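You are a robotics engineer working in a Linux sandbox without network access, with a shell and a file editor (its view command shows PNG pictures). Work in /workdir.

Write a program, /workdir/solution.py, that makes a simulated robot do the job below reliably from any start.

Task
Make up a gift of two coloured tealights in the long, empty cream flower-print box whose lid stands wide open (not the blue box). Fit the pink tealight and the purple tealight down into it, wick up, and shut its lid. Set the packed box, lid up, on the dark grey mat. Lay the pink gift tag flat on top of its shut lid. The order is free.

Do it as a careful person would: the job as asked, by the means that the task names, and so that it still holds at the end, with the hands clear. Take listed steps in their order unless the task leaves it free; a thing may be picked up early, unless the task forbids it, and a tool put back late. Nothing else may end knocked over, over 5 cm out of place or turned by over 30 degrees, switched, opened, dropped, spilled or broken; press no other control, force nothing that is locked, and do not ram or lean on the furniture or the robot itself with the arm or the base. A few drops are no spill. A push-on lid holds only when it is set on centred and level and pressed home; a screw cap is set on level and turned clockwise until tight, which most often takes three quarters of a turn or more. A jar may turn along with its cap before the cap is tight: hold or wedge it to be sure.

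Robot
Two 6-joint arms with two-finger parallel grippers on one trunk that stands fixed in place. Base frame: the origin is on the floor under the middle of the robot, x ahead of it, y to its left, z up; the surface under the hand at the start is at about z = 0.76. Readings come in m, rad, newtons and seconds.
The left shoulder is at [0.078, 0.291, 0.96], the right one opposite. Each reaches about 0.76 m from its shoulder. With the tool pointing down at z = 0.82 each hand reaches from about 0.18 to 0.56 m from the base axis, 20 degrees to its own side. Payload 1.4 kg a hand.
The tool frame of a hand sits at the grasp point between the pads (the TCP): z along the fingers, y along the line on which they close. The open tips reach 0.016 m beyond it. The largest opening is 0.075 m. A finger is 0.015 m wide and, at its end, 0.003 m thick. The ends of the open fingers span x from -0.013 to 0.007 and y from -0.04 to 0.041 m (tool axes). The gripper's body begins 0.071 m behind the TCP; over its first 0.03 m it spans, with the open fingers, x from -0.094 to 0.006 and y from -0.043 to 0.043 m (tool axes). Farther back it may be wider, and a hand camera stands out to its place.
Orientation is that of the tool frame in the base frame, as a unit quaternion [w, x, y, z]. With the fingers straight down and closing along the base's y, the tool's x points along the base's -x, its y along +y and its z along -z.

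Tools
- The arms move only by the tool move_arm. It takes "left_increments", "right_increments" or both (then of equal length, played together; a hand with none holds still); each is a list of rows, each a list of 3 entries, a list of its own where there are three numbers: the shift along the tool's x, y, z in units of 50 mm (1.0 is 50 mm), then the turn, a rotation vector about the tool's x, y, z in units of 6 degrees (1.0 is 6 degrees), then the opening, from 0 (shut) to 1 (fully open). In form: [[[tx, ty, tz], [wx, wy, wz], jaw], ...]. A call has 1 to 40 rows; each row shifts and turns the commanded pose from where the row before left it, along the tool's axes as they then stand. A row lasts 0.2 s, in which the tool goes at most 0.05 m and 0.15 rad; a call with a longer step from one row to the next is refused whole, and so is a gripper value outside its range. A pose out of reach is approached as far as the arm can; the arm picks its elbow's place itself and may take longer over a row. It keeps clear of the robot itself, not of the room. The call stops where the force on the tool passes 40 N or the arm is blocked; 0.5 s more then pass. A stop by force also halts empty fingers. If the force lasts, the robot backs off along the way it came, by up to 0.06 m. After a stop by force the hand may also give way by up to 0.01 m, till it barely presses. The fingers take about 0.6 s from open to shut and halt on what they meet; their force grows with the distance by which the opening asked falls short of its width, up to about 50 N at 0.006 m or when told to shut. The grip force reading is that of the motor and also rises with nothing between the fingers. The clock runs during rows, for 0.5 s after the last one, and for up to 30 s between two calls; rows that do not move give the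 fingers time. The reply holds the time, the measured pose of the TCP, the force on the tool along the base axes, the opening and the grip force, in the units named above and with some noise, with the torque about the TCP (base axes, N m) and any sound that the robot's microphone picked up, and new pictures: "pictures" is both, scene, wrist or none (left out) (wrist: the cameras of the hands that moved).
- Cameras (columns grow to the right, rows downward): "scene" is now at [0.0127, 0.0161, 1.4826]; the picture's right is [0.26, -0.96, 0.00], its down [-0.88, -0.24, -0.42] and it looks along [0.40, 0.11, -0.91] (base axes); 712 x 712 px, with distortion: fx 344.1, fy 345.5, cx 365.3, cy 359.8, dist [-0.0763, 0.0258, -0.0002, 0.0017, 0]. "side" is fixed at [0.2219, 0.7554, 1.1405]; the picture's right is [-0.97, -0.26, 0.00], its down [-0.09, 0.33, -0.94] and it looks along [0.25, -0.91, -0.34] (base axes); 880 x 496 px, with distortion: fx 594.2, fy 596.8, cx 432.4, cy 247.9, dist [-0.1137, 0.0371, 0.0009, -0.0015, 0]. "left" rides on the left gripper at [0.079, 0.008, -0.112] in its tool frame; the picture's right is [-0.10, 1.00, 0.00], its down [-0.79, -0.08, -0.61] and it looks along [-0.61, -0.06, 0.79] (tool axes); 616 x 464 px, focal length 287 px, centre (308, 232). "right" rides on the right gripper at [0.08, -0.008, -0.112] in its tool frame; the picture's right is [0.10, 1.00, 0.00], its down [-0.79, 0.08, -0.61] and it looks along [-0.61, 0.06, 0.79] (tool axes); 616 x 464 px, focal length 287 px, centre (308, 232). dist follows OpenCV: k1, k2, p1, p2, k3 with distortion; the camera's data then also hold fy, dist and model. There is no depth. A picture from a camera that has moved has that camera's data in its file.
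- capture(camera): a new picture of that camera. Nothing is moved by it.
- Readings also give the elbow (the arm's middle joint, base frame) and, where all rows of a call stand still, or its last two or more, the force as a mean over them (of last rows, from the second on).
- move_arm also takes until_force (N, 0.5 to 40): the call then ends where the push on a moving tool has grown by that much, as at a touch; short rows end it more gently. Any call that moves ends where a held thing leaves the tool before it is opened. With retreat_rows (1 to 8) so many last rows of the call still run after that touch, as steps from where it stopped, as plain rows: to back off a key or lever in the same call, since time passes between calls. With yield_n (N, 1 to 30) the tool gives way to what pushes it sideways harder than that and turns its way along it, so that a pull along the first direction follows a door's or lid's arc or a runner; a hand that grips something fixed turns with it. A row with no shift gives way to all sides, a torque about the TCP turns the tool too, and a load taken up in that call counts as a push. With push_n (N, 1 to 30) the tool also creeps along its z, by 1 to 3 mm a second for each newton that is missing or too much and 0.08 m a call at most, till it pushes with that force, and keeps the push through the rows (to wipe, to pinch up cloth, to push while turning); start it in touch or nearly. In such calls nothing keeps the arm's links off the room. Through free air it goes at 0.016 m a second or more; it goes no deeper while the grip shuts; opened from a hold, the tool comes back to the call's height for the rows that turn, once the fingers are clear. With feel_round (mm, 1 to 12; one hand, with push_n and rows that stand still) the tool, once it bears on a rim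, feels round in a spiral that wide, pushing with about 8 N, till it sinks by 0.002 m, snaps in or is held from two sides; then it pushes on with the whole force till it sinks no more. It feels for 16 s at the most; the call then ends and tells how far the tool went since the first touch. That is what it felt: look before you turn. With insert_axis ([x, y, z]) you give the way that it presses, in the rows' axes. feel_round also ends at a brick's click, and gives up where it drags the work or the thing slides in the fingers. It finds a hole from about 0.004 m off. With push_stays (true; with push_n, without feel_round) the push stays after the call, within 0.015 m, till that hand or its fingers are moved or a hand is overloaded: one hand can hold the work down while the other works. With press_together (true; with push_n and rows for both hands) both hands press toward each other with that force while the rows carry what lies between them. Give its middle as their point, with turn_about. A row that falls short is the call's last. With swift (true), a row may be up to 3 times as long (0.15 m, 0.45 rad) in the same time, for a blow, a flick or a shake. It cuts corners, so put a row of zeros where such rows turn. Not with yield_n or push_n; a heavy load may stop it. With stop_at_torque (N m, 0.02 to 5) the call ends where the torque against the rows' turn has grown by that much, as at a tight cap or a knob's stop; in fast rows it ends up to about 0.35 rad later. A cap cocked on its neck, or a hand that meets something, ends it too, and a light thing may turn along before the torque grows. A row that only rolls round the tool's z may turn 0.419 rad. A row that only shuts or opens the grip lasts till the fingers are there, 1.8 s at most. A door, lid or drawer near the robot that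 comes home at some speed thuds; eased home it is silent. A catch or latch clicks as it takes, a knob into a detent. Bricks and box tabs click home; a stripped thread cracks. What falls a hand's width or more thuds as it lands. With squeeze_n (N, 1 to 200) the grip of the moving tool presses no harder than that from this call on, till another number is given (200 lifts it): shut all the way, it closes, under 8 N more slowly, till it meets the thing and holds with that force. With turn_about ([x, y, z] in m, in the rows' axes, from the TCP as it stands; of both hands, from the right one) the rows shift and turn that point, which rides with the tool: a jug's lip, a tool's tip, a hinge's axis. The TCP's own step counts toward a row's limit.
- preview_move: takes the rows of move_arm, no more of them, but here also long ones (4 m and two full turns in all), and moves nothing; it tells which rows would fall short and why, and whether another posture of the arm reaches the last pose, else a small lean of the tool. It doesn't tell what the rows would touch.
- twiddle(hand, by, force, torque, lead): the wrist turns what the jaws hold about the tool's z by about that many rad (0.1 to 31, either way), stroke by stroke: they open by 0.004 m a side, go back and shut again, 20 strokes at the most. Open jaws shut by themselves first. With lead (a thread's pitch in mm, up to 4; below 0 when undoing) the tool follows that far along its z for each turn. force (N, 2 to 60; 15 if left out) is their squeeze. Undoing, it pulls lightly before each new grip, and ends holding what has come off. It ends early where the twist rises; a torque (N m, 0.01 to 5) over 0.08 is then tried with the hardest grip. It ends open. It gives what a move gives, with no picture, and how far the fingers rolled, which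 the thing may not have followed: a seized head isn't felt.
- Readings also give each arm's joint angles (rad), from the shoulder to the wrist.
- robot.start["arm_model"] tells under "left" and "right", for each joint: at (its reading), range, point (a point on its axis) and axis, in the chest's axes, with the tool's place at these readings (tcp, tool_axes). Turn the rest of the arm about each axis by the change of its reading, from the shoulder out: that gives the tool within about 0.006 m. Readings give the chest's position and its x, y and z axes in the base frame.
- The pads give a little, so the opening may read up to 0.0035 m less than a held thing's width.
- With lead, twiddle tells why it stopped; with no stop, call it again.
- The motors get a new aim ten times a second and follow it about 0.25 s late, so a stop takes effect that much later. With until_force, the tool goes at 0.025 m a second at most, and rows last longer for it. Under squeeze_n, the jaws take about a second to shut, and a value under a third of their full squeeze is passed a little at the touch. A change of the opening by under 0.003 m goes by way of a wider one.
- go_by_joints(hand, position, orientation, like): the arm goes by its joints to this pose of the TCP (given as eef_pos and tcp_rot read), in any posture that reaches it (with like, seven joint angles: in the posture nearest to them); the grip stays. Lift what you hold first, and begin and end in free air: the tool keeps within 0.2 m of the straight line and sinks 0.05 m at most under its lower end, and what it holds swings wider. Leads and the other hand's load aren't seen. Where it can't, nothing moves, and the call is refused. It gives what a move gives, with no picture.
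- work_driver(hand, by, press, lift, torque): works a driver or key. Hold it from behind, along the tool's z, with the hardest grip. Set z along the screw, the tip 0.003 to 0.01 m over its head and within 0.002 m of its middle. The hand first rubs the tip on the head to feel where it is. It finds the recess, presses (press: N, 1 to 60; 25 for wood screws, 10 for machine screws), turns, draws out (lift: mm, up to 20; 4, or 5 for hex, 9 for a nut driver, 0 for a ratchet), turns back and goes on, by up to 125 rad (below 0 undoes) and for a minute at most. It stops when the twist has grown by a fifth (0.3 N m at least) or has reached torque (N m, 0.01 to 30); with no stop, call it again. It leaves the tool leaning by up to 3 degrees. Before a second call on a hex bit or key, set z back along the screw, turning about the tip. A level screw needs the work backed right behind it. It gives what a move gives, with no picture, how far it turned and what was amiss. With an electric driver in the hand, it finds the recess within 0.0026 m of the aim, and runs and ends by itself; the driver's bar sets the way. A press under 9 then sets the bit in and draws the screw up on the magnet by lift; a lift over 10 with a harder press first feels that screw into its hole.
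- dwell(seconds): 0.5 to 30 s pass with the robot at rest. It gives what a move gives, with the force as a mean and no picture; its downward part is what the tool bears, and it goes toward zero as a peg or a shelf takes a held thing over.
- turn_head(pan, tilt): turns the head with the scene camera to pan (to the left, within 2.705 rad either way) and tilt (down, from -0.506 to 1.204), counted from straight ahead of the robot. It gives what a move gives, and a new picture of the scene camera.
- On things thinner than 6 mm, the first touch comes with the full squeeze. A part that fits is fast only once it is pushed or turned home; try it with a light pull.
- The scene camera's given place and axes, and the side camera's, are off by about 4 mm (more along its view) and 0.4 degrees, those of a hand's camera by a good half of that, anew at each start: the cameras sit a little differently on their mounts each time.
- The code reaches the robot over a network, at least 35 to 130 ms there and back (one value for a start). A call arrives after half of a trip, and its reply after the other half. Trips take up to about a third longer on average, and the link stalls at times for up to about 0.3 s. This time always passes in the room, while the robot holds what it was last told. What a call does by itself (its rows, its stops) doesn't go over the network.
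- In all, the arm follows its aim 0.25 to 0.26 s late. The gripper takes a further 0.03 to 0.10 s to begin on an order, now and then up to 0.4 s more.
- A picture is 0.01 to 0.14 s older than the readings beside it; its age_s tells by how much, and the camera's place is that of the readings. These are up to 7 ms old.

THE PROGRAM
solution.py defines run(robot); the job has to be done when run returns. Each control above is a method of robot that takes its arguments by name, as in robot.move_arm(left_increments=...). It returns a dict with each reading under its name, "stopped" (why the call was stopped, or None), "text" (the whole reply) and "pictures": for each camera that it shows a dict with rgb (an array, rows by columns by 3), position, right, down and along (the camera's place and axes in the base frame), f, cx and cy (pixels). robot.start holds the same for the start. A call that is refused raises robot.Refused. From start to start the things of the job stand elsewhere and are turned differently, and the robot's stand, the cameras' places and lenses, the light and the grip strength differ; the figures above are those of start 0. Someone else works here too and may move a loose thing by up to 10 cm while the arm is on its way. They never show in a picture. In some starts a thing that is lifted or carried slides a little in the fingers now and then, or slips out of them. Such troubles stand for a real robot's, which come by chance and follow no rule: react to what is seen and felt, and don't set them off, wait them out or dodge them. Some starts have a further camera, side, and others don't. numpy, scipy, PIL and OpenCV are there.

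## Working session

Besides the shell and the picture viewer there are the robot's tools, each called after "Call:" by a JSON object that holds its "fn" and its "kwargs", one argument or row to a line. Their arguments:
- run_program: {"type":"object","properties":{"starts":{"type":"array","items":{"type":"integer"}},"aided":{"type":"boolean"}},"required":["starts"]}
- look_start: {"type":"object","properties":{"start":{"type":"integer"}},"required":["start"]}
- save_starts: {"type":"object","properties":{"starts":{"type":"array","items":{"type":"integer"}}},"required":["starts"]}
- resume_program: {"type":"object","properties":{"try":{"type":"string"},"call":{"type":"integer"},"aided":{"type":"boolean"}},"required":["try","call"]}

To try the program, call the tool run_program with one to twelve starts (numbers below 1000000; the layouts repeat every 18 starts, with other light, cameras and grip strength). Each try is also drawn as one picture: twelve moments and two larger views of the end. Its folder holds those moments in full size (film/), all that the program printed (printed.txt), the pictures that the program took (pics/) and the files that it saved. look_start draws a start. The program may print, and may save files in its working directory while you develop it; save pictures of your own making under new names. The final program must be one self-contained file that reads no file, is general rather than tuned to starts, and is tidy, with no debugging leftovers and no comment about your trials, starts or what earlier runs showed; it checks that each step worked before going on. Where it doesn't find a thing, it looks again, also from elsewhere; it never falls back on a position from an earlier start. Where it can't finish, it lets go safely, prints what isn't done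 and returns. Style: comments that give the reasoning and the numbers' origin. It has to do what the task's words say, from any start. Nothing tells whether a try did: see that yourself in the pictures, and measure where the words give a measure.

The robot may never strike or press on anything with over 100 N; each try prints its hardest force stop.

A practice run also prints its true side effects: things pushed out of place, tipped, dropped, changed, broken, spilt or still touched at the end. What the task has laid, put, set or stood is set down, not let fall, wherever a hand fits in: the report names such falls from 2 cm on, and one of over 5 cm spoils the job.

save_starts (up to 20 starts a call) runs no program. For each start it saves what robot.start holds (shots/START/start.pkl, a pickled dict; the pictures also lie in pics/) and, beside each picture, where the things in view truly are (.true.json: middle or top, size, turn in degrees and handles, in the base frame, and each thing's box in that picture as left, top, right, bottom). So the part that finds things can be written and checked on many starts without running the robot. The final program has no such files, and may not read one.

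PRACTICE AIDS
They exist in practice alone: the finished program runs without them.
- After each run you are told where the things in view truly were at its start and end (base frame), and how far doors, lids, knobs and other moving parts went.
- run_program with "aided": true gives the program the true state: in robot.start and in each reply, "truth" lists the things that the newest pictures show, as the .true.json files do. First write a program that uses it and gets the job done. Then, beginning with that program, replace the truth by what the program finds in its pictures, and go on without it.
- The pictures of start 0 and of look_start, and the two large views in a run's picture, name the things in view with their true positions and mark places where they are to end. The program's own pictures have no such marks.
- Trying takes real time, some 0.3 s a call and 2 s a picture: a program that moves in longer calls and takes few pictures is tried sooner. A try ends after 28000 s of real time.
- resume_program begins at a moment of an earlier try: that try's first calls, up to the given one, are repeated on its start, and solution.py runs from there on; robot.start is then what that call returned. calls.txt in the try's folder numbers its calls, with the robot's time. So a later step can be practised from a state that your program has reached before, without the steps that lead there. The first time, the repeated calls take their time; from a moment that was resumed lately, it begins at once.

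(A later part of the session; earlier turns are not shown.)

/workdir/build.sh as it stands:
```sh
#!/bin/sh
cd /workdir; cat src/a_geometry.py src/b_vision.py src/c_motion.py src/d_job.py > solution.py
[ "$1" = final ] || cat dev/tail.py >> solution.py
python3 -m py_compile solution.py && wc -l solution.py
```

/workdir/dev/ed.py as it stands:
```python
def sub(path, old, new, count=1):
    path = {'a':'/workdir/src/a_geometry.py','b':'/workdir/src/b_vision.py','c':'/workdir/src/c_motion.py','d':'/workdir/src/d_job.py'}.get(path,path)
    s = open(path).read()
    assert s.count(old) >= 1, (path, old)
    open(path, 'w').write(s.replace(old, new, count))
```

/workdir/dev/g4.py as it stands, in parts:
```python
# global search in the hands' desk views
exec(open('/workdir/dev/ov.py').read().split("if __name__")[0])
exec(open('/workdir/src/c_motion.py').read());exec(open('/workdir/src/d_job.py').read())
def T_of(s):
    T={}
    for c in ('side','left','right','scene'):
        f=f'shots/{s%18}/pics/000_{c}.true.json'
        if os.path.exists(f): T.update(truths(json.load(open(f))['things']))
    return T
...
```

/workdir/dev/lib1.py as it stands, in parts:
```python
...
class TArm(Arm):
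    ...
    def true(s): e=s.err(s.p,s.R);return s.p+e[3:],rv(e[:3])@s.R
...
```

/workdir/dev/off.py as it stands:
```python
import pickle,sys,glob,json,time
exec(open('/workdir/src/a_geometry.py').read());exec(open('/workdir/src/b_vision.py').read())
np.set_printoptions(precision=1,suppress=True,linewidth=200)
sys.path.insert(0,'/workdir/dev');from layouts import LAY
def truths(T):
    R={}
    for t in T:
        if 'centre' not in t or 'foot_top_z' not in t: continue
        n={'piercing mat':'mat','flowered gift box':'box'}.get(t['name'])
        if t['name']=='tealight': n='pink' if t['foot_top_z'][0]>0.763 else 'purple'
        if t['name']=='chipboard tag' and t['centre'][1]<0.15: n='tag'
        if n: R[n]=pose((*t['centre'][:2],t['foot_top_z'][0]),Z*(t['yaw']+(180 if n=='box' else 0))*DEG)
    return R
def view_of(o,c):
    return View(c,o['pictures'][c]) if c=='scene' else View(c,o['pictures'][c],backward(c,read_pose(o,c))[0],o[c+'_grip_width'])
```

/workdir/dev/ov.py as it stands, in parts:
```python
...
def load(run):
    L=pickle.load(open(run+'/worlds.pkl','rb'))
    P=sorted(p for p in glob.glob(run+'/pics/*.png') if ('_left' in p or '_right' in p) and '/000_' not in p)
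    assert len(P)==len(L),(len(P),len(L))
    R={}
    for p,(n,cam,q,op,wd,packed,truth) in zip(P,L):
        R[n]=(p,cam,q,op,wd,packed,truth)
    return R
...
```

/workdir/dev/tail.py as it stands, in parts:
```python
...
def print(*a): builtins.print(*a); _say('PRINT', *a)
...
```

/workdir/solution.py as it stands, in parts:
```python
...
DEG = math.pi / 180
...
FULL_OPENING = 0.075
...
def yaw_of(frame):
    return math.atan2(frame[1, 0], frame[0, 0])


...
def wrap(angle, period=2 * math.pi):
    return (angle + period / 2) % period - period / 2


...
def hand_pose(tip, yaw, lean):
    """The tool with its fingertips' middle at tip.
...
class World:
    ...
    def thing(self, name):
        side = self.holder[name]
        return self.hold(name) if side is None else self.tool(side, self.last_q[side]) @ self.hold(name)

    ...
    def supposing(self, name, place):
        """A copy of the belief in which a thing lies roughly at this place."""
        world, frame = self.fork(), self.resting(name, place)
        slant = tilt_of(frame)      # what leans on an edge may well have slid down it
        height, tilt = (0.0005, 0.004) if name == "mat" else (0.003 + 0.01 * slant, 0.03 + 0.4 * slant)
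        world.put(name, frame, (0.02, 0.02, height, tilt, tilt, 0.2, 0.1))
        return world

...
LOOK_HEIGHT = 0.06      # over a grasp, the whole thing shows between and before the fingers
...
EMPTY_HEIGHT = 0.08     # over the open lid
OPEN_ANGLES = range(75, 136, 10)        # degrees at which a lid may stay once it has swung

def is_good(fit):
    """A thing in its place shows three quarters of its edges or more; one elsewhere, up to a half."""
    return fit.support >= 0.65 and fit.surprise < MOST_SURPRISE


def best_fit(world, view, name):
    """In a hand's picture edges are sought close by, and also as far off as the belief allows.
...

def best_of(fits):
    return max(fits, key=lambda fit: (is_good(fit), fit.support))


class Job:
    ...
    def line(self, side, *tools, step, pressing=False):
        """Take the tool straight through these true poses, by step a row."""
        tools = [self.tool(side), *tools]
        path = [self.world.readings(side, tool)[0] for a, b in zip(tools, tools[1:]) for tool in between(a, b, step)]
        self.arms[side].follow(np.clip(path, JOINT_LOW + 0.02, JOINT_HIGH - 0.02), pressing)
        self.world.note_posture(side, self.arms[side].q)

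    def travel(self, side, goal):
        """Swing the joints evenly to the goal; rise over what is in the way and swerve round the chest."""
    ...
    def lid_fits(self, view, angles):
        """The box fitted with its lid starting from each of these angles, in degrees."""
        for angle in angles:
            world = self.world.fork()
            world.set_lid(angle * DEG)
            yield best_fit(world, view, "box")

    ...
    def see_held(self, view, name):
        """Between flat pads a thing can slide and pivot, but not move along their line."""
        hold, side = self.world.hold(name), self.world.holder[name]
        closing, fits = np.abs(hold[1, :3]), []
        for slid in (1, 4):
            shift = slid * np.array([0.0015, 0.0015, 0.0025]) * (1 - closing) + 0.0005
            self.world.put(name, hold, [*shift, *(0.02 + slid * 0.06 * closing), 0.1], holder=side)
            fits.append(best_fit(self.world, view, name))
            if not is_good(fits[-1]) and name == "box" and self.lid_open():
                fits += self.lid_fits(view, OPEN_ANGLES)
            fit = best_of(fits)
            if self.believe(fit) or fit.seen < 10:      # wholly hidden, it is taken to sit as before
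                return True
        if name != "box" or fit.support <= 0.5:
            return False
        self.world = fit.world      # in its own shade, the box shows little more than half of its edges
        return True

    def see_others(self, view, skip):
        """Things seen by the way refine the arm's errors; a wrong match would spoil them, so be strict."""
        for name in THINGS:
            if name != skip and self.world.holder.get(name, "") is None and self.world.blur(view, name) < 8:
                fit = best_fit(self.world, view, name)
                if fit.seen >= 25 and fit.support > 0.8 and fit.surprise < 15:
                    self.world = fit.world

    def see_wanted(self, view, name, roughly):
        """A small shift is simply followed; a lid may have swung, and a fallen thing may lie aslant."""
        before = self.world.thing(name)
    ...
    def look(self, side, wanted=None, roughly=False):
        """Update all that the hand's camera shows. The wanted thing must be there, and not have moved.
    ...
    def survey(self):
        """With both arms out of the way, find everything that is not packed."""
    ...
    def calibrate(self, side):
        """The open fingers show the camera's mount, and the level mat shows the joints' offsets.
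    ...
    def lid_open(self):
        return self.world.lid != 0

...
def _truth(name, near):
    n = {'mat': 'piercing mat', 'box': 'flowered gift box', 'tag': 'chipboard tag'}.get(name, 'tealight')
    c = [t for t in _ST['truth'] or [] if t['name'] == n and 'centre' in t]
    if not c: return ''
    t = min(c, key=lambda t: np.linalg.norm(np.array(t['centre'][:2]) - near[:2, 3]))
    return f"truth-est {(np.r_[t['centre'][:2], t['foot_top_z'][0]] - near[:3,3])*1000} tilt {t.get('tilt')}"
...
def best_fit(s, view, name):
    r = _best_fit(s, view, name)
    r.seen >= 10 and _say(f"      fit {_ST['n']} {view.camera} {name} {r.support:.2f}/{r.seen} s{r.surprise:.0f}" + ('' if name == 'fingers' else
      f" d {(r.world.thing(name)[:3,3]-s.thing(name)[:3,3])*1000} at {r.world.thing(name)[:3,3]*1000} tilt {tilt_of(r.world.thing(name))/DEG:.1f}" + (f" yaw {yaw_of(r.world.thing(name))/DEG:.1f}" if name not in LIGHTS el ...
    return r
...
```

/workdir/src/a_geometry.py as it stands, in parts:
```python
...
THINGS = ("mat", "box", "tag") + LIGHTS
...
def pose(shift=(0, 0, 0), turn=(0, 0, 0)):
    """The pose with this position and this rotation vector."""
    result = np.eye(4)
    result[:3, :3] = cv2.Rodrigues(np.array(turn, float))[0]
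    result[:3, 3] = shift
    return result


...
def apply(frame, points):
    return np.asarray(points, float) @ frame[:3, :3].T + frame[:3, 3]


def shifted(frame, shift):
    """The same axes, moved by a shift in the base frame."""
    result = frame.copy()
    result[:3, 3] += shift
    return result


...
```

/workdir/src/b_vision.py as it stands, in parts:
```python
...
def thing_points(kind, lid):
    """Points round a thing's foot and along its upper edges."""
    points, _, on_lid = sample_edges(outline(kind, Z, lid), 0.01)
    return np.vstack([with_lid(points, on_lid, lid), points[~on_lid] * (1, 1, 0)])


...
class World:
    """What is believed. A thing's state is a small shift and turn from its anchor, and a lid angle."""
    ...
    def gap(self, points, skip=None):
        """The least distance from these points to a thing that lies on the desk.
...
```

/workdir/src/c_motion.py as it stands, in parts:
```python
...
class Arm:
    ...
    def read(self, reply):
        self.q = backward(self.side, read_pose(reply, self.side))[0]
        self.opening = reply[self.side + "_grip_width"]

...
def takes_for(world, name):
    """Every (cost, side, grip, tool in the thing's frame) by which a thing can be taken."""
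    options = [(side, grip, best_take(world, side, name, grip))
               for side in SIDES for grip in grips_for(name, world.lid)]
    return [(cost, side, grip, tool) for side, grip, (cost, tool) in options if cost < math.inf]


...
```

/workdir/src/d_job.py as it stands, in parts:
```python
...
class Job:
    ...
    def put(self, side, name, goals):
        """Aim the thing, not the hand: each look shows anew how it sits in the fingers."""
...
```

Call:
{"fn": "run_program", "kwargs": {
  "starts": [5,7,9],
  "aided": true
}}

```text
start 5: the program ran to its end; ended at 855 s after 316 calls; force stops 0; side effects: none; picture: runs/041_start5/film.png
truly, at the start (base frame, m): tealight middle [0.505, -0.063, 0.772], turned -91.0 degrees; flowered gift box top [0.535, 0.055, 0.766], turned 99.0 degrees; tealight middle [0.564, 0.304, 0.767], turned 171.0 degrees; flowered gift box lid middle [0.505, 0.05, 0.805], turned to 120.2 degrees (shut 0.0, open 135.0); flowered gift box middle [0.535, 0.055, 0.774], turned 99.0 degrees; piercing mat top [0.288, 0.065, 0.769], turned 13.0 degrees; chipboard tag middle [0.259, -0.065, 0.761], turned 104.0 degrees; piercing mat middle [0.288, 0.065, 0.764], turned 17.0 degrees; bone folder middle [0.579, -0.107, 0.768], turned -148.0 degrees; ball stylus middle [0.609, -0.132, 0.77], turned -164.0 degrees; grid pad middle [0.62, 0.002, 0.762], turned -90.0 degrees; ribbon middle [0.6, 0.137, 0.771], its own corners [[0.57, 0.152, 0.776], [0.57, 0.152, 0.767], [0.581, 0.107, 0.767], [0.58, 0.107, 0.776]], 13% lying open; peach ribbon spool middle [0.602, 0.137, 0.771], turned -90.0 degrees; chipboard tag middle [0.515, 0.4, 0.761], turned -82.0 degrees; paper piercer middle [0.632, 0.034, 0.77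], turned -64.0 degrees; tape runner middle [0.685, -0.178, 0.773], turned 6.0 degrees
truly, at the end (base frame, m): tealight middle [0.313, 0.053, 0.777], turned -65.0 degrees; flowered gift box top [0.283, 0.07, 0.77], turned -31.0 degrees; tealight middle [0.258, 0.084, 0.777], turned -135.0 degrees; flowered gift box lid middle [0.282, 0.068, 0.788], turned to -0.0 degrees (shut 0.0, open 135.0); flowered gift box middle [0.283, 0.07, 0.778], turned -31.0 degrees; piercing mat top [0.288, 0.067, 0.769], turned 14.0 degrees; chipboard tag middle [0.285, 0.069, 0.79], turned 150.0 degrees; powdered tag middle [0.505, -0.625, 0.761], turned -85.0 degrees
truly, parts that move: flowered gift box lid turns from 0 (shut) to 135 (open) degrees: 120.2 at the start, -0 to 130.8 on the way, -0 at the end
Looking afresh: dropped on purpose
Looking afresh: the tag is not seen in the hand
Looking afresh: dropped on purpose
Looking afresh: the tag is not between the fingers
Looking afresh: the tag is not between the fingers
Looking afresh: the tag is not between the fingers
Looking afresh: the tag is not where it was
Looking afresh: dropped on purpose
The gift is made up.

start 7: the program ran to its end; ended at 385 s after 126 calls; force stops 0; side effects: none; picture: runs/041_start7/film.png
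truly, at the start (base frame, m): tealight middle [0.505, -0.065, 0.772], turned 175.0 degrees; flowered gift box top [0.485, 0.055, 0.766], turned 99.0 degrees; tealight middle [0.5, 0.253, 0.767], turned 160.0 degrees; flowered gift box lid middle [0.455, 0.05, 0.805], turned to 120.2 degrees (shut 0.0, open 135.0); flowered gift box middle [0.485, 0.055, 0.774], turned 99.0 degrees; piercing mat top [0.299, 0.052, 0.769], turned -159.0 degrees; chipboard tag middle [0.249, -0.162, 0.761], turned 99.0 degrees; piercing mat middle [0.299, 0.052, 0.764], turned -155.0 degrees; peach paper sheet middle [0.495, -0.4, 0.76], its own corners [[0.417, -0.298, 0.761], [0.425, -0.508, 0.76], [0.573, -0.502, 0.76], [0.565, -0.292, 0.76]], 100% lying open; powdered tag middle [0.455, -0.625, 0.761], turned -85.0 degrees; ribbon middle [0.55, 0.137, 0.771], its own corners [[0.52, 0.152, 0.776], [0.52, 0.152, 0.767], [0.531, 0.107, 0.767], [0.53, 0.107, 0.776]], 13% lying open; peach ribbon spool middle [0.552, 0.137, 0.771], turned -90.0 degrees; rubber stamp middle [0.63, -0.44, 0.773], turned -80.0 degrees; glue stick middle [0.64, -0.53, 0.808], turned -90.0 degrees; ink pad lid middle [0.64, -0.34, 0.773], turned -90.0 degrees; grid pad middle [0.57, 0.002, 0.762], turned -90.0 degrees
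truly, at the end (base frame, m): tealight middle [0.277, 0.077, 0.777], turned -170.0 degrees; flowered gift box top [0.3, 0.052, 0.77], turned -46.0 degrees; tealight middle [0.321, 0.03, 0.777], turned -142.0 degrees; flowered gift box lid middle [0.298, 0.05, 0.788], turned to -0.0 degrees (shut 0.0, open 135.0); flowered gift box middle [0.3, 0.052, 0.778], turned -46.0 degrees; piercing mat top [0.299, 0.052, 0.769], turned -159.0 degrees; chipboard tag middle [0.198, -0.18, 0.761], turned 93.0 degrees; powdered tag middle [0.455, -0.625, 0.761], turned -85.0 degrees; score board middle [0.5, 0.604, 0.767], turned -90.0 degrees; chipboard tag middle [0.465, 0.4, 0.761], turned -82.0 degrees; peach paper sheet middle [0.495, -0.4, 0.76], its own corners [[0.417, -0.298, 0.761], [0.425, -0.508, 0.76], [0.573, -0.502, 0.76], [0.565, -0.292, 0.76]], 100% lying open
truly, parts that move: flowered gift box lid turns from 0 (shut) to 135 (open) degrees: 120.2 at the start, -0 to 131.8 on the way, -0 at the end
Looking afresh: the tag is not where it was
Looking afresh: no hand can bring the tag to its place
Looking afresh: no hand can bring the tag to its place
Looking afresh: no hand can bring the tag to its place
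Looking afresh: no hand can bring the tag to its place
Looking afresh: no hand can bring the tag to its place
Not done: laying the tag on the lid

start 9: the program ran to its end; ended at 239 s after 64 calls; force stops 0; side effects: none; picture: runs/041_start9/film.png
truly, at the start (base frame, m): tealight middle [0.551, -0.133, 0.772], turned -30.0 degrees; flowered gift box top [0.558, -0.012, 0.766], turned 90.0 degrees; tealight middle [0.496, 0.157, 0.767], turned 58.0 degrees; flowered gift box lid middle [0.528, -0.012, 0.805], turned to 120.9 degrees (shut 0.0, open 135.0); flowered gift box middle [0.558, -0.012, 0.774], turned 90.0 degrees; piercing mat top [0.383, -0.039, 0.769], turned -90.0 degrees; chipboard tag middle [0.422, -0.205, 0.761], turned 17.0 degrees; piercing mat middle [0.383, -0.039, 0.764], turned -86.0 degrees; bone folder middle [0.629, -0.157, 0.768], turned -148.0 degrees; ball stylus middle [0.659, -0.182, 0.77], turned -164.0 degrees; ribbon middle [0.65, 0.087, 0.771], its own corners [[0.62, 0.102, 0.776], [0.62, 0.102, 0.767], [0.631, 0.057, 0.767], [0.63, 0.057, 0.776]], 13% lying open; peach ribbon spool middle [0.652, 0.087, 0.771], turned -90.0 degrees; chipboard tag middle [0.565, 0.35, 0.761], turned -82.0 degrees; peach paper sheet middle [0.595, -0.45, 0.76], its own corners [[0.517, -0.348, 0.761], [0.525, -0.558, 0.76], [0.673, -0.552, 0.76], [0.665, -0.343, 0.76]], 100% lying open; grid pad middle [0.67, -0.048, 0.762], turned -90.0 degrees; paper piercer middle [0.682, -0.016, 0.77], turned -64.0 degrees
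truly, at the end (base frame, m): tealight middle [0.551, -0.133, 0.772], turned -30.0 degrees; flowered gift box top [0.582, 0.021, 0.766], turned 93.0 degrees; tealight middle [0.496, 0.157, 0.767], turned 58.0 degrees; flowered gift box lid middle [0.547, 0.019, 0.801], turned to 134.7 degrees (shut 0.0, open 135.0); flowered gift box middle [0.582, 0.021, 0.774], turned 93.0 degrees; piercing mat top [0.383, -0.039, 0.769], turned -90.0 degrees; chipboard tag middle [0.422, -0.205, 0.761], turned 17.0 degrees
truly, parts that move: flowered gift box lid turns from 0 (shut) to 135 (open) degrees: 120.9 at the start, 120.9 to 135 on the way, 134.7 at the end
Looking afresh: the box is not seen in the hand
Looking afresh: there is no place for the box where the hands can work
Looking afresh: there is no place for the box where the hands can work
Looking afresh: there is no place for the box where the hands can work
Looking afresh: there is no place for the box where the hands can work
Looking afresh: there is no place for the box where the hands can work
Not done: bringing the open box within reach; packing the pink tealight; packing the purple tealight; shutting the lid; setting the box on the mat; laying the tag on the lid
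```

```bash
cd /workdir && sed -n '/== set_box/,$p' runs/041_start9/out.txt | cut -c1-200 | head -60
```

```text
== set_box [] call 20 t=78
== take right box lean 25 at [80.5 -2.8 21.5] call 20
   21 line r to [551.2 -91.6 845.5] err [ 1.4 -0.4  1. ] rot [-0.1 -0.3 -0.2] f [2.5, 0.5, 1.7] w 0.0215
      fit 22 right box 0.92/167 s2 d [ 0.8  0.2 -0.2] at [554.8 -10.9 763.8] tilt 1.5 yaw -89.9 lid 124 truth-est [ 3.2 -1.1  1.2] tilt 0
   23 line r to [552.7 -91.5 807. ] err [-1.3 -0.9 -0.1] rot [0.1 0.2 0. ] f [3.0, 1.4, 2.2] w 0.0215
      fit 24 right pink 1.00/32 s5 d [ 0.8  0.2 -0.2] at [ 545.4 -132.4  765. ] tilt 0.2 truth-est [ 5.6 -0.6 -0. ] tilt 0
      fit 24 right box 0.32/91 s6 d [ 0.4  0.3 -0. ] at [555.5 -10.5 763.8] tilt 1.6 yaw -89.9 lid 126 truth-est [21.5 22.5  1.2] tilt 0 BAD
      fit 24 right box 0.52/93 s2 d [-5.6  0.  -0.1] at [549.6 -10.8 763.7] tilt 0.0 yaw -90.1 lid 124 truth-est [27.4 22.8  1.3] tilt 0 BAD
      fit 24 right box 0.75/91 s5 d [-6.4  0.1  0.4] at [548.7 -10.7 764.3] tilt 0.1 yaw -90.1 lid 70 truth-est [28.3 22.7  0.7] tilt 0
      fit 24 right box 0.67/90 s9 d [-7.4 -0.  -0.5] at [547.7 -10.8 763.3] tilt 0.1 yaw -90.2 lid 96 truth-est [29.3 22.8  1.7] tilt 0
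      fit 24 right box 0.67/89 s5 d [-5.  -0.  -0.4] at [550.1 -10.8 763.4] tilt 0.1 yaw -90.2 lid 102 truth-est [26.9 22.8  1.6] tilt 0
      fit 24 right box 0.67/89 s2 d [-5.4  0.  -0.2] at [549.7 -10.8 763.6] tilt 0.0 yaw -90.2 lid 104 truth-est [27.3 22.8  1.4] tilt 0
      fit 24 right box 0.62/90 s2 d [-5.7  0.  -0.1] at [549.5 -10.8 763.8] tilt 0.0 yaw -90.1 lid 114 truth-est [27.5 22.8  1.2] tilt 0 BAD
      fit 24 right box 0.54/94 s2 d [-5.9  0.   0. ] at [549.3 -10.8 763.9] tilt 0.0 yaw -90.1 lid 126 truth-est [27.7 22.8  1.1] tilt 0 BAD
      fit 24 right box 0.53/134 s3 d [-5.6 -0.2 -0.1] at [549.6 -11.  763.8] tilt 0.0 yaw -90.1 lid 130 truth-est [27.4 23.   1.2] tilt 0 BAD
   25 line r to [545.8 -91.1 807.9] err [ 0.3 -1.1 -2.6] rot [-0.2  0.5 -0.1] f [8.3, 2.7, 0.0] w 0.0215
   26 line r to [545.8 -91.1 807.9] err [-0.9 -0.6 -1.5] rot [ 0.1  0.  -0. ] f [9.6, 2.9, -1.8] w 0.0215
   27 line r to [545.8 -91.1 785.9] err [0.4 0.9 4.1] rot [ 0.  -0.4  0.1] f [-1.6, -1.5, 1.8] w 0.0215
   28 grip (0,) -> 0.0 moved [-1.  -0.4 -2.9] f [-5.2, -3.2, 1.3]
   29 line r to [545.8 -91.1 819.9] err [-1.7 -0.2 -4.5] rot [-0.3  0.5  0. ] f [1.4, 1.0, -2.9] w 0.0
      fit 30 right box 0.56/59 s3 d [ 0.7 -0.   1.4] at [548.1 -11.  793.5] tilt 2.7 yaw -89.0 lid 70 truth-est [ 31.9  28.  -28.5] tilt 0 BAD
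      fit 30 right box 0.58/59 s3 d [ 0.8 -0.   1.4] at [548.2 -11.1 793.5] tilt 2.7 yaw -89.1 lid 75 truth-est [ 31.8  28.1 -28.5] tilt 0 BAD
      fit 30 right box 0.66/80 s4 d [1.9 0.1 3.8] at [549.3 -11.  796. ] tilt 3.7 yaw -90.6 lid 85 truth-est [ 30.7  28.  -31. ] tilt 0
      fit 30 right box 0.44/78 s5 d [1.5 0.  2.3] at [548.8 -11.  794.4] tilt 3.0 yaw -88.8 lid 101 truth-est [ 31.2  28.  -29.4] tilt 0 BAD
      fit 30 right box 0.43/76 s5 d [1.8 0.  1.8] at [549.2 -11.  793.9] tilt 2.6 yaw -88.8 lid 109 truth-est [ 30.8  28.  -28.9] tilt 0 BAD
      fit 30 right box 0.36/77 s4 d [1.2 0.  1.9] at [548.6 -11.  794. ] tilt 1.9 yaw -88.9 lid 118 truth-est [ 31.4  28.  -29. ] tilt 0 BAD
      fit 30 right box 0.49/75 s3 d [0.  0.  2.5] at [547.4 -11.  794.6] tilt 1.7 yaw -88.7 lid 128 truth-est [ 32.6  28.  -29.6] tilt 0 BAD
      fit 30 right box 0.43/77 s3 d [ 1.1 -0.   1.4] at [548.4 -11.  793.5] tilt 2.1 yaw -88.7 lid 135 truth-est [ 31.6  28.  -28.5] tilt 0 BAD
      fit 30 right pink 1.00/32 s2 d [ 0.2 -0.  -0. ] at [ 548.5 -132.1  764.6] tilt 0.1 truth-est [ 2.5 -0.9  0.4] tilt 0
== put right box call 30
   32 line r to [454.1  -3.  819.1] err [3.5 0.7 4.1] rot [ 0.1 -0.8  0.1] f [-0.9, -1.0, 0.7] w 0.0
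      fit 33 right box 0.12/48 s2 d [-0.5  0.8 -0.2] at [385.2 -36.7 801.6] tilt 2.4 yaw 29.3 lid 87 truth-est [194.8  53.7 -36.6] tilt 0 BAD
      fit 33 right box 0.13/47 s1 d [-0.2  0.3 -0.8] at [385.6 -37.3 801. ] tilt 0.8 yaw 29.5 lid 75 truth-est [194.4  54.3 -36. ] tilt 0 BAD
      fit 33 right box 0.15/48 s2 d [-0.5  0.9 -0.1] at [385.2 -36.7 801.7] tilt 2.5 yaw 29.1 lid 88 truth-est [194.8  53.7 -36.7] tilt 0 BAD
      fit 33 right box 0.13/62 s1 d [-0.2  0.3 -1.3] at [385.6 -37.2 800.6] tilt 1.2 yaw 29.4 lid 95 truth-est [194.4  54.2 -35.6] tilt 0 BAD
      fit 33 right box 0.09/68 s2 d [ 0.3 -0.4 -0.7] at [386.  -38.  801.2] tilt 1.1 yaw 29.1 lid 103 truth-est [194.   55.  -36.2] tilt 0 BAD
      fit 33 right box 0.09/75 s2 d [ 0.3 -0.5 -0.8] at [386.  -38.1 801.1] tilt 1.2 yaw 29.1 lid 113 truth-est [194.   55.1 -36.1] tilt 0 BAD
      fit 33 right box 0.12/73 s1 d [ 0.  -0.1 -1. ] at [385.8 -37.6 800.9] tilt 0.7 yaw 29.1 lid 123 truth-est [194.2  54.6 -35.9] tilt 0 BAD
      fit 33 right box 0.12/75 s0 d [ 0.5 -0.8 -1.4] at [386.2 -38.3 800.5] tilt 0.9 yaw 29.9 lid 134 truth-est [193.8  55.3 -35.5] tilt 0 BAD
      fit 33 right box 0.12/48 s1 d [-0.2  0.3 -1. ] at [385.6 -37.2 800.9] tilt 2.0 yaw 29.3 lid 85 truth-est [194.4  54.2 -35.9] tilt 0 BAD
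      fit 33 right box 0.11/47 s1 d [-0.4  0.8 -1.1] at [385.3 -36.8 800.8] tilt 1.7 yaw 29.3 lid 75 truth-est [194.7  53.8 -35.8] tilt 0 BAD
      fit 33 right box 0.12/48 s1 d [-0.4  0.7 -0.7] at [385.3 -36.8 801.2] tilt 2.7 yaw 29.3 lid 85 truth-est [194.7  53.8 -36.2] tilt 0 BAD
      fit 33 right box 0.11/62 s1 d [-0.4  0.7 -1. ] at [385.4 -36.9 800.9] tilt 1.5 yaw 29.5 lid 95 truth-est [194.6  53.9 -35.9] tilt 0 BAD
      fit 33 right box 0.10/68 s1 d [-0.5  0.8 -2.7] at [385.3 -36.7 799.2] tilt 2.7 yaw 29.4 lid 104 truth-est [194.7  53.7 -34.2] tilt 0 BAD
      fit 33 right box 0.09/75 s1 d [ 1.1 -1.9 -0.2] at [386.8 -39.5 801.7] tilt 2.0 yaw 29.1 lid 115 truth-est [193.2  56.5 -36.7] tilt 0 BAD
      fit 33 right box 0.14/73 s1 d [ 1.3 -2.3  0.1] at [387.  -39.8 802. ] tilt 1.1 yaw 29.4 lid 125 truth-est [193.   56.8 -37. ] tilt 0 BAD
      fit 33 right box 0.13/75 s1 d [-1.2  2.2 -3. ] at [384.5 -35.4 798.9] tilt 1.5 yaw 29.4 lid 135 truth-est [195.5  52.4 -33.9] tilt 0 BAD
PRINT Looking afresh: the box is not seen in the hand
   34 grip (0,) -> 0.0 moved [-0.2  0.1 -0.1] f [-0.1, -0.7, -0.3]
   36 line r to [543.  -90.8 814.7] err [-3.2  0.7 -1.5] rot [-0.2  0.4  0.2] f [4.6, 2.2, 0.6] w 0.0
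   37 line r to [543.  -90.8 783.7] err [-0.3  0.7  2.5] rot [ 0.1 -0.3 -0.1] f [-1.1, -0.2, 3.1] w 0.0
== release ['right'] call 37 t=130
   38 grip (0.018,) -> 0.0179 moved [ 0.1 -0.4 -0.8] f [-0.9, 0.5, 1.2]
   39 line r to [542.8 -90.5 835.4] err [-0.9 -1.5 -3.8] rot [-0.2  0.4 -0.2] f [-1.2, 0.0, -2.0] w 0.0179
== survey [] call 39 t=134
   40 line r to [ 152.3 -553.7  976. ] err [-1.1  0.3 -1.4] rot [ 0.1 -0.3  0.2] f [1.5, -2.2, 1.3] w 0.0179
      fit 41 scene mat 1.00/112 s0 d [ 0. -0.  0.] at [382.  -38.2 759.7] tilt 0.1 yaw 94.5 
      fit 41 scene box 0.74/136 s1 d [-1.3 -0.  -0. ] at [547.3 -10.  764.2] tilt 0.0 yaw -89.0 lid 88 truth-est [34.7 31.   0.8] tilt 0
      search box 0.58@0.540,0.022 0.50@0.580,0.025 0.49@0.547,0.020
      fit 41 scene box 0.92/136 s0 d [5.1 2.  0.2] at [546.1  23.6 762.7] tilt 0.3 yaw -89.2 lid 87 truth-est [35.9 -2.6  2.3] tilt 0
```

View /workdir/runs/041_start9/film.png

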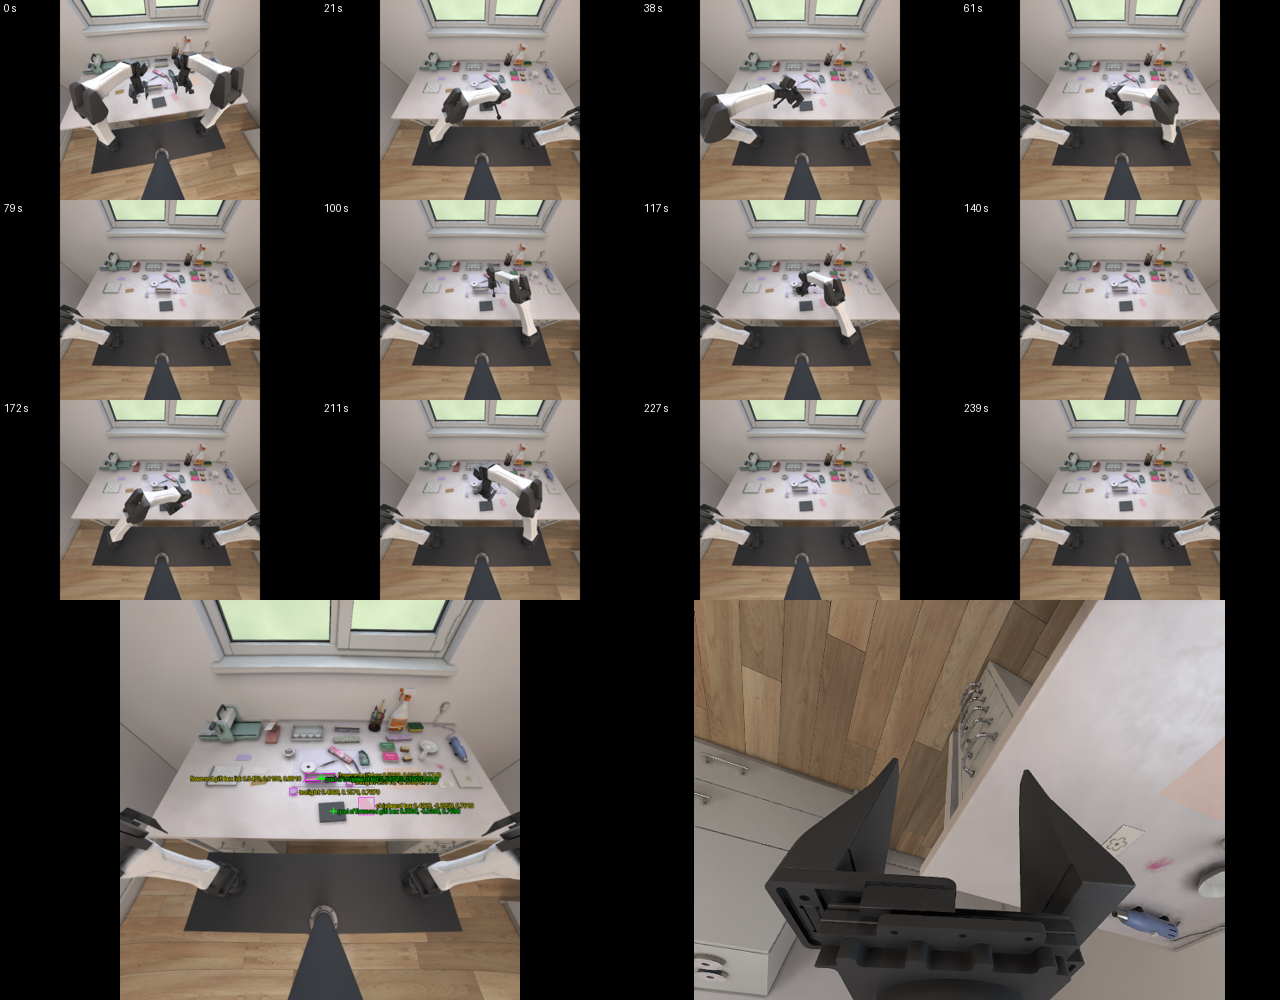

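```bash
cd /workdir && sed -n '/== take .* box/,/== release/p' runs/032_start43/out.txt | cut -c1-175 | grep -v " mat \| pink \| tag " | head -30; grep -h -o "lid [0-9]* truth" runs/0[23]*/out.txt | wc -l; cat dev/p2.py | head -30; sed -n 1,40p dev/ov.py
```

```text
== take left box lean 15 at [-80.5  -1.7  22.5] call 21
   22 line l to [476.2 132.5 845.1] err [ 0.3 -2.7  2.7] rot [-0.4 -0.4 -0.1] f [4.5, -1.7, 2.4] w 0.0205
      fit 23 left purple 1.00/32 s1 d [ 0.7  0.1 -0.6] at [504.4 250.6 761.9] tilt 0.5 truth-est [-4.4  2.4 -1.9] tilt 0
      fit 23 left box 0.88/180 s2 d [ 1.   0.3 -0.8] at [490.2  53.2 762.4] tilt 0.6 yaw -82.0 lid 122 truth-est [-5.2  1.8  2.6] tilt 0
   24 line l to [477.5 132.8 806.4] err [-1.2  0.9 -1.9] rot [0.2 0.6 0.1] f [2.5, -1.6, 2.3] w 0.0205
      fit 25 left purple 1.00/32 s1 d [ 0.1  0.  -0. ] at [504.5 250.9 762.4] tilt 0.7 truth-est [-4.5  2.1 -2.4] tilt 0
      fit 25 left box 0.93/130 s3 d [0.1 0.4 0.2] at [490.4  53.6 762.6] tilt 0.4 yaw -82.0 lid 121 truth-est [-5.4  1.4  2.4] tilt 0
   26 line l to [477.6 133.2 806.7] err [-0.4  1.2 -4.1] rot [0.1 0.  0.1] f [1.3, -0.8, -2.0] w 0.0205
   27 line l to [477.6 133.2 806.7] err [1.9 1.  0.4] rot [ 0.1  0.  -0.3] f [-1.0, -0.7, -1.2] w 0.0205
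   28 line l to [477.6 133.2 784.7] err [ 0.8 -0.9  3.9] rot [-0.1 -0.4  0.1] f [0.4, 0.2, 1.6] w 0.0205
   29 grip (0,) -> 0.0004 moved [-0.6  0.8 -2.3] f [-1.3, 1.0, 1.7]
   30 line l to [477.6 133.2 818.7] err [-1.   1.2 -2.4] rot [ 0.1  0.3 -0.1] f [1.2, -0.4, -3.8] w 0.0004
      fit 31 left box 0.77/83 s0 d [-0.6 -0.1  0.4] at [487.7  54.3 792.4] tilt 1.6 yaw -82.2 lid 121 truth-est [-5.7  2.7  1.6] tilt 1
      fit 31 left purple 1.00/32 s2 d [ 0.2  0.  -0. ] at [506.2 252.1 760.7] tilt 0.5 truth-est [-6.2  0.9 -0.7] tilt 0
== put left box call 31
   33 line l to [360.4  -3.5 823.4] err [-2.1  1.7 -1.2] rot [ 0.6 -0.1  0.1] f [1.4, -0.4, -1.8] w 0.0003
      fit 34 left box 0.65/82 s3 d [ 1.5  1.5 -2.6] at [302.1  56.  795.9] tilt 2.1 yaw 135.1 lid 117 truth-est [-2.1  2.   1.1] tilt 3 BAD
      fit 34 left box 0.38/86 s2 d [ 1.3  1.4 -2.4] at [302.   55.9 796.1] tilt 1.1 yaw 135.1 lid 72 truth-est [-2.   2.1  0.9] tilt 3 BAD
      fit 34 left box 0.40/84 s2 d [ 1.6  1.6 -1.9] at [302.2  56.1 796.6] tilt 1.0 yaw 135.0 lid 84 truth-est [-2.2  1.9  0.4] tilt 3 BAD
      fit 34 left box 0.40/82 s2 d [ 1.2  1.2 -2.6] at [301.8  55.7 795.9] tilt 0.8 yaw 134.9 lid 92 truth-est [-1.8  2.3  1.1] tilt 3 BAD
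      fit 34 left box 0.43/83 s2 d [ 1.4  1.4 -2.5] at [302.1  55.9 796. ] tilt 1.6 yaw 134.9 lid 101 truth-est [-2.1  2.1  1. ] tilt 3 BAD
      fit 34 left box 0.64/81 s2 d [ 1.1  1.1 -2.6] at [301.7  55.6 795.9] tilt 0.2 yaw 135.1 lid 113 truth-est [-1.7  2.4  1.1] tilt 3 BAD
      fit 34 left box 0.58/114 s3 d [ 1.9  1.9 -0.6] at [302.6  56.4 798. ] tilt 1.3 yaw 135.2 lid 119 truth-est [-2.6  1.6 -1. ] tilt 3 BAD
      fit 34 left box 0.54/119 s4 d [ 2.3  2.4 -0. ] at [303.   56.9 798.5] tilt 0.7 yaw 134.7 lid 129 truth-est [-3.   1.1 -1.5] tilt 3 BAD
      fit 34 left box 0.74/82 s11 d [ -9.1  -8.8 -24.6] at [291.6  45.7 773.9] tilt 9.2 yaw 134.9 lid 116 truth-est [ 8.4 12.3 23.1] tilt 3
   35 line l to [374.3  10.7 825. ] err [ 0.5 -3.9  3.5] rot [-0.7 -0.7 -0.2] f [-0.6, -0.3, 1.6] w 0.0003
      fit 36 left box 0.75/102 s0 d [0.1 0.2 1.3] at [304.1  48.9 782.4] tilt 2.1 yaw 134.8 lid 115 truth-est [10.9 14.1 15.6] tilt 13
   37 line l to [373.1   9.4 824.4] err [-1.3  0.6 -3.3] rot [-0.2  0.8  0. ] f [-0.5, 0.9, 1.2] w 0.0003
   38 line l to [373.1   9.4 824.4] err [-0.2  0.9 -3.1] rot [0.2 0.1 0. ] f [1.5, -1.5, -1.3] w 0.0003
   39 line l to [373.1   9.4 813.4] err [ 2.2 -0.2  3.4] rot [ 0.1 -0.3  0.1] f [-0.3, -0.1, 2.0] w 0.0003
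2226
exec(open('/workdir/dev/off.py').read());exec(open('/workdir/src/c_motion.py').read())
for s in range(18):
    T=truths(LAY[s]);w=World()
    for k in THINGS:w.put(k,T[k],[0]*7,LID_OPEN if k=='box' else None)
    line=f"{s} mat {T['mat'][:2,3]}"
    for side in SIDES:
        o=viewpoints(w,side,T['mat'][:3,3],0.1);o2=viewpoints(w,side,T['tag'][:3,3],0.1)
        line+=f' | {side} {len(o)} tag {len(o2)}'
        if o:
            swing = SIDES[side] * 70 * DEG
            vis=[backward(side,hand_pose(apply(pose(shoulder(side), Z * swing), X * 0.27), swing, 0))[0]]
            for _ in range(3):
                q,t=max(o,key=lambda option: min(np.linalg.norm(option[0] - q) for q in vis));line+=f" d{min(np.linalg.norm(q - v) for v in vis):.1f}/g{body_gap(side,q)*1000:.0f}";vis.append(q)
    print(line)
# overlay of the belief on hand views of a run: ov.py run out kind calls...
exec(open('/workdir/dev/off.py').read())
import os
def load(run):
    L=pickle.load(open(run+'/worlds.pkl','rb'))
    P=sorted(p for p in glob.glob(run+'/pics/*.png') if ('_left' in p or '_right' in p) and '/000_' not in p)
    assert len(P)==len(L),(len(P),len(L))
    R={}
    for p,(n,cam,q,op,wd,packed,truth) in zip(P,L):
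        R[n]=(p,cam,q,op,wd,packed,truth)
    return R
def get(R,n):
    p,cam,q,op,wd,packed,truth=R[n]
    pic=json.load(open(p[:-4]+'.json'));pic=pic.get('camera',pic) if isinstance(pic.get('camera'),dict) else pic
    pic['rgb']=cv2.imread(p)[...,::-1]
    w=World();w.__dict__.update(wd)
    return View(cam,pic,q,op),w,pic['rgb']
def draw(view,w,rgb,names,centre,half=70,k=4):
    c=np.int32(view.project(w.camera(view),w.thing(centre)[:3,3]+Z*0.008))
    M=np.float32([[k,0,-k*(c[0]-half)+(k-1)/2],[0,k,-k*(c[1]-half)+(k-1)/2]])
    im=cv2.warpAffine(np.ascontiguousarray(rgb[...,::-1]),M,(2*half*k,2*half*k),flags=cv2.INTER_CUBIC)
    im=np.uint8(255*(im/255.)**0.75)
    for name in names:
        eye=apply(inverse(w.thing(name)),w.camera(view)[:3,3])
        p,d,l=sample_edges(outline(name,eye,w.lid),0.004)
        P=apply(w.thing(name),with_lid(p,l,w.lid));h=w.hidden(view,P,name)
        for (u,v),hh in zip(view.project(w.camera(view),P)@M[:,:2].T+M[:,2],h):
            cv2.circle(im,(int(round(u)),int(round(v))),1,(255,0,0) if hh else (0,255,0),-1)
    return im
if __name__=='__main__':
    R=load(sys.argv[1]);name=sys.argv[3];ims=[]
    half=int(os.environ.get('HALF',50));k=int(os.environ.get('K',3))
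    for n in map(int,sys.argv[4:]):
        view,w,rgb=get(R,n);im=draw(view,w,rgb,[name],name,half,k);cv2.putText(im,str(n),(3,14),0,0.5,(0,255,255),1);ims.append(im)
    cols=int(os.environ.get('COLS',4))
    while len(ims)%cols: ims.append(ims[0]*0)
    cv2.imwrite(sys.argv[2],np.vstack([np.hstack(ims[i:i+cols]) for i in range(0,len(ims),cols)]))
```

```bash
cd /workdir && cat > dev/p3.py <<'E'
# which moved things can still be taken
exec(open('/workdir/dev/ov.py').read().split("if __name__")[0])
exec(open('/workdir/src/c_motion.py').read());exec(open('/workdir/src/d_job.py').read())
from multiprocessing import Pool
def T_of(s):
    T={}
    for c in ('side','left','right','scene'):
        f=f'shots/{s%18}/pics/000_{c}.true.json'
        if os.path.exists(f): T.update(truths(json.load(open(f))['things']))
    return T
def one(s):
    T=T_of(s);rng=np.random.default_rng(s);out=[]
    for n in ('box','tag','pink','purple'):
        bad=[];N=0
        while N<40:
            a=rng.uniform(0,7);d=rng.uniform(0.03,0.1);P=shifted(T[n]@pose(turn=Z*rng.uniform(-.3,.3)),(d*math.cos(a),d*math.sin(a),0))
            w=World()
            for m in THINGS: w.put(m,T[m],[0]*7)
            pts=apply(P,thing_points(n,w.lid))
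            if w.gap(pts,skip=n)<0.005 or pts[:,0].min()<0.15: continue
            w.put(n,P,[0]*7);N+=1
            if not takes_for(w,n): bad.append((round(P[0,3],2),round(P[1,3],2)))
        out.append(f"{n} {len(bad)}/40 {[tuple(map(float,b)) for b in bad[:2]]}")
    return f"{s} "+' | '.join(out)
if __name__=='__main__':
    with Pool(4) as p: print(*p.map(one,range(18)),sep='\n')
E
nproc; time python3 dev/p3.py
```

```text
2
0 box 0/40 [] | tag 0/40 [] | pink 0/40 [] | purple 0/40 []
1 box 0/40 [] | tag 0/40 [] | pink 0/40 [] | purple 0/40 []
2 box 0/40 [] | tag 4/40 [(0.19, -0.01), (0.19, -0.06)] | pink 1/40 [(0.49, -0.01)] | purple 0/40 []
3 box 0/40 [] | tag 2/40 [(0.21, -0.21), (0.22, -0.25)] | pink 1/40 [(0.44, -0.01)] | purple 0/40 []
4 box 0/40 [] | tag 1/40 [(0.29, -0.05)] | pink 1/40 [(0.45, -0.0)] | purple 0/40 []
5 box 0/40 [] | tag 16/40 [(0.19, -0.03), (0.18, -0.1)] | pink 1/40 [(0.49, 0.01)] | purple 0/40 []
6 box 0/40 [] | tag 0/40 [] | pink 0/40 [] | purple 0/40 []
7 box 0/40 [] | tag 12/40 [(0.21, -0.12), (0.2, -0.08)] | pink 0/40 [] | purple 0/40 []
8 box 0/40 [] | tag 0/40 [] | pink 0/40 [] | purple 3/40 [(0.17, 0.47), (0.19, 0.52)]
9 box 3/40 [(0.65, -0.01), (0.65, -0.02)] | tag 1/40 [(0.38, -0.13)] | pink 1/40 [(0.5, -0.06)] | purple 0/40 []
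10 box 0/40 [] | tag 0/40 [] | pink 0/40 [] | purple 5/40 [(0.7, 0.38), (0.71, 0.37)]
11 box 0/40 [] | tag 1/40 [(0.19, 0.02)] | pink 0/40 [] | purple 0/40 []
12 box 0/40 [] | tag 0/40 [] | pink 0/40 [] | purple 0/40 []
13 box 11/40 [(0.67, -0.07), (0.64, -0.01)] | tag 0/40 [] | pink 1/40 [(0.54, -0.1)] | purple 0/40 []
14 box 0/40 [] | tag 2/40 [(0.47, -0.02), (0.48, -0.04)] | pink 0/40 [] | purple 0/40 []
15 box 0/40 [] | tag 16/40 [(0.19, -0.03), (0.21, 0.05)] | pink 0/40 [] | purple 7/40 [(0.72, 0.38), (0.73, 0.36)]
16 box 0/40 [] | tag 8/40 [(0.21, -0.18), (0.18, -0.26)] | pink 0/40 [] | purple 0/40 []
17 box 0/40 [] | tag 0/40 [] | pink 2/40 [(0.49, -0.09), (0.49, -0.09)] | purple 0/40 []
real	1m26.796s
user	2m33.607s
sys	0m0.146s
```

```bash
cd /workdir && python3 - <<'E'
exec(open('/workdir/dev/ed.py').read())
sub('d','OPEN_ANGLES = range(75, 136, 10)        # degrees at which a lid may stay once it has swung',
 'OPEN_ANGLES = (110, 122, 134)       # degrees at which an open lid may stay once it has swung')
sub('d','''def best_of(fits):
''','''def bold(fit):
    """With more freedom, wrong edges are met more easily; such a fit has to be clearly better."""
    return fit._replace(support=fit.support - 0.15)


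def best_of(fits):
''')
sub('d','''            fits.append(best_fit(self.world, view, name))
            if not is_good(fits[-1]) and name == "box" and self.lid_open():
                fits += self.lid_fits(view, OPEN_ANGLES)
            fit = best_of(fits)
''','''            fit = best_fit(self.world, view, name)
            fits.append(bold(fit) if slid > 1 and name == "box" else fit)
            if not is_good(fit) and name == "box" and self.lid_open():
                fits += map(bold, self.lid_fits(view, OPEN_ANGLES))
            fit = best_of(fits)
''')
sub('d','''            fits.append(best_fit(self.world, view, name))
        if not is_good(fits[-1]) and name == "box" and self.lid_open():
            fits += self.lid_fits(view, OPEN_ANGLES)
''','''            fits.append(best_fit(self.world, view, name))
        if not is_good(fits[-1]) and name == "box" and self.lid_open():
            fits += map(bold, self.lid_fits(view, OPEN_ANGLES))
''')
E
cat > dev/x_drag.py <<'E'

def _run(robot):
    job = Job(robot); job.survey(); side = 'right'; job.calibrate(side); job.survey(); arm = job.arms[side]
    for k, (mode, lean, press, opening) in enumerate([('top', 0, 0.003, 0.02), ('top', 15, 0.003, 0.02), ('hook', 0, 0.003, 0.03), ('hook', -15, 0.003, 0.03), ('hook', -15, 0.002, 0.03), ('top', -10, 0.005, 0.02)]):
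        sign = 1 if k % 2 == 0 else -1
        tag = job.world.thing('tag'); pts = apply(tag, thing_points('tag', 0))
        tip = tag[:3, 3] + Z * (0.0054 * abs(math.sin(lean * DEG)))
        if mode == 'hook': tip[0] = (pts[:, 0].min() - 0.012) if sign > 0 else (pts[:, 0].max() + 0.012)
        tool = hand_pose(tip, 0, lean * DEG)
        arm.jaw = opening / FULL_OPENING
        job.travel(side, shifted(tool, Z * LOOK_HEIGHT)); job.look(side, 'tag'); before = _truth('tag', job.world.thing('tag'))
        job.line(side, shifted(tool, Z * 0.02), step=0.01)
        job.line(side, shifted(tool, -Z * press), shifted(tool, -Z * press + X * sign * 0.05), step=0.005, pressing=True)
        job.line(side, shifted(job.tool(side), Z * 0.04), step=0.01)
        job.world = job.world.supposing('tag', shifted(tag, X * sign * 0.04)); job.survey()
        new = job.world.thing('tag')
        print(mode, lean, press, sign, 'moved', (new[:3, 3] - tag[:3, 3]) * 1000, round(wrap(yaw_of(new) - yaw_of(tag), math.pi) / DEG))
E
./build.sh; cat dev/x_drag.py >> solution.py
```

```text
1700 solution.py
```

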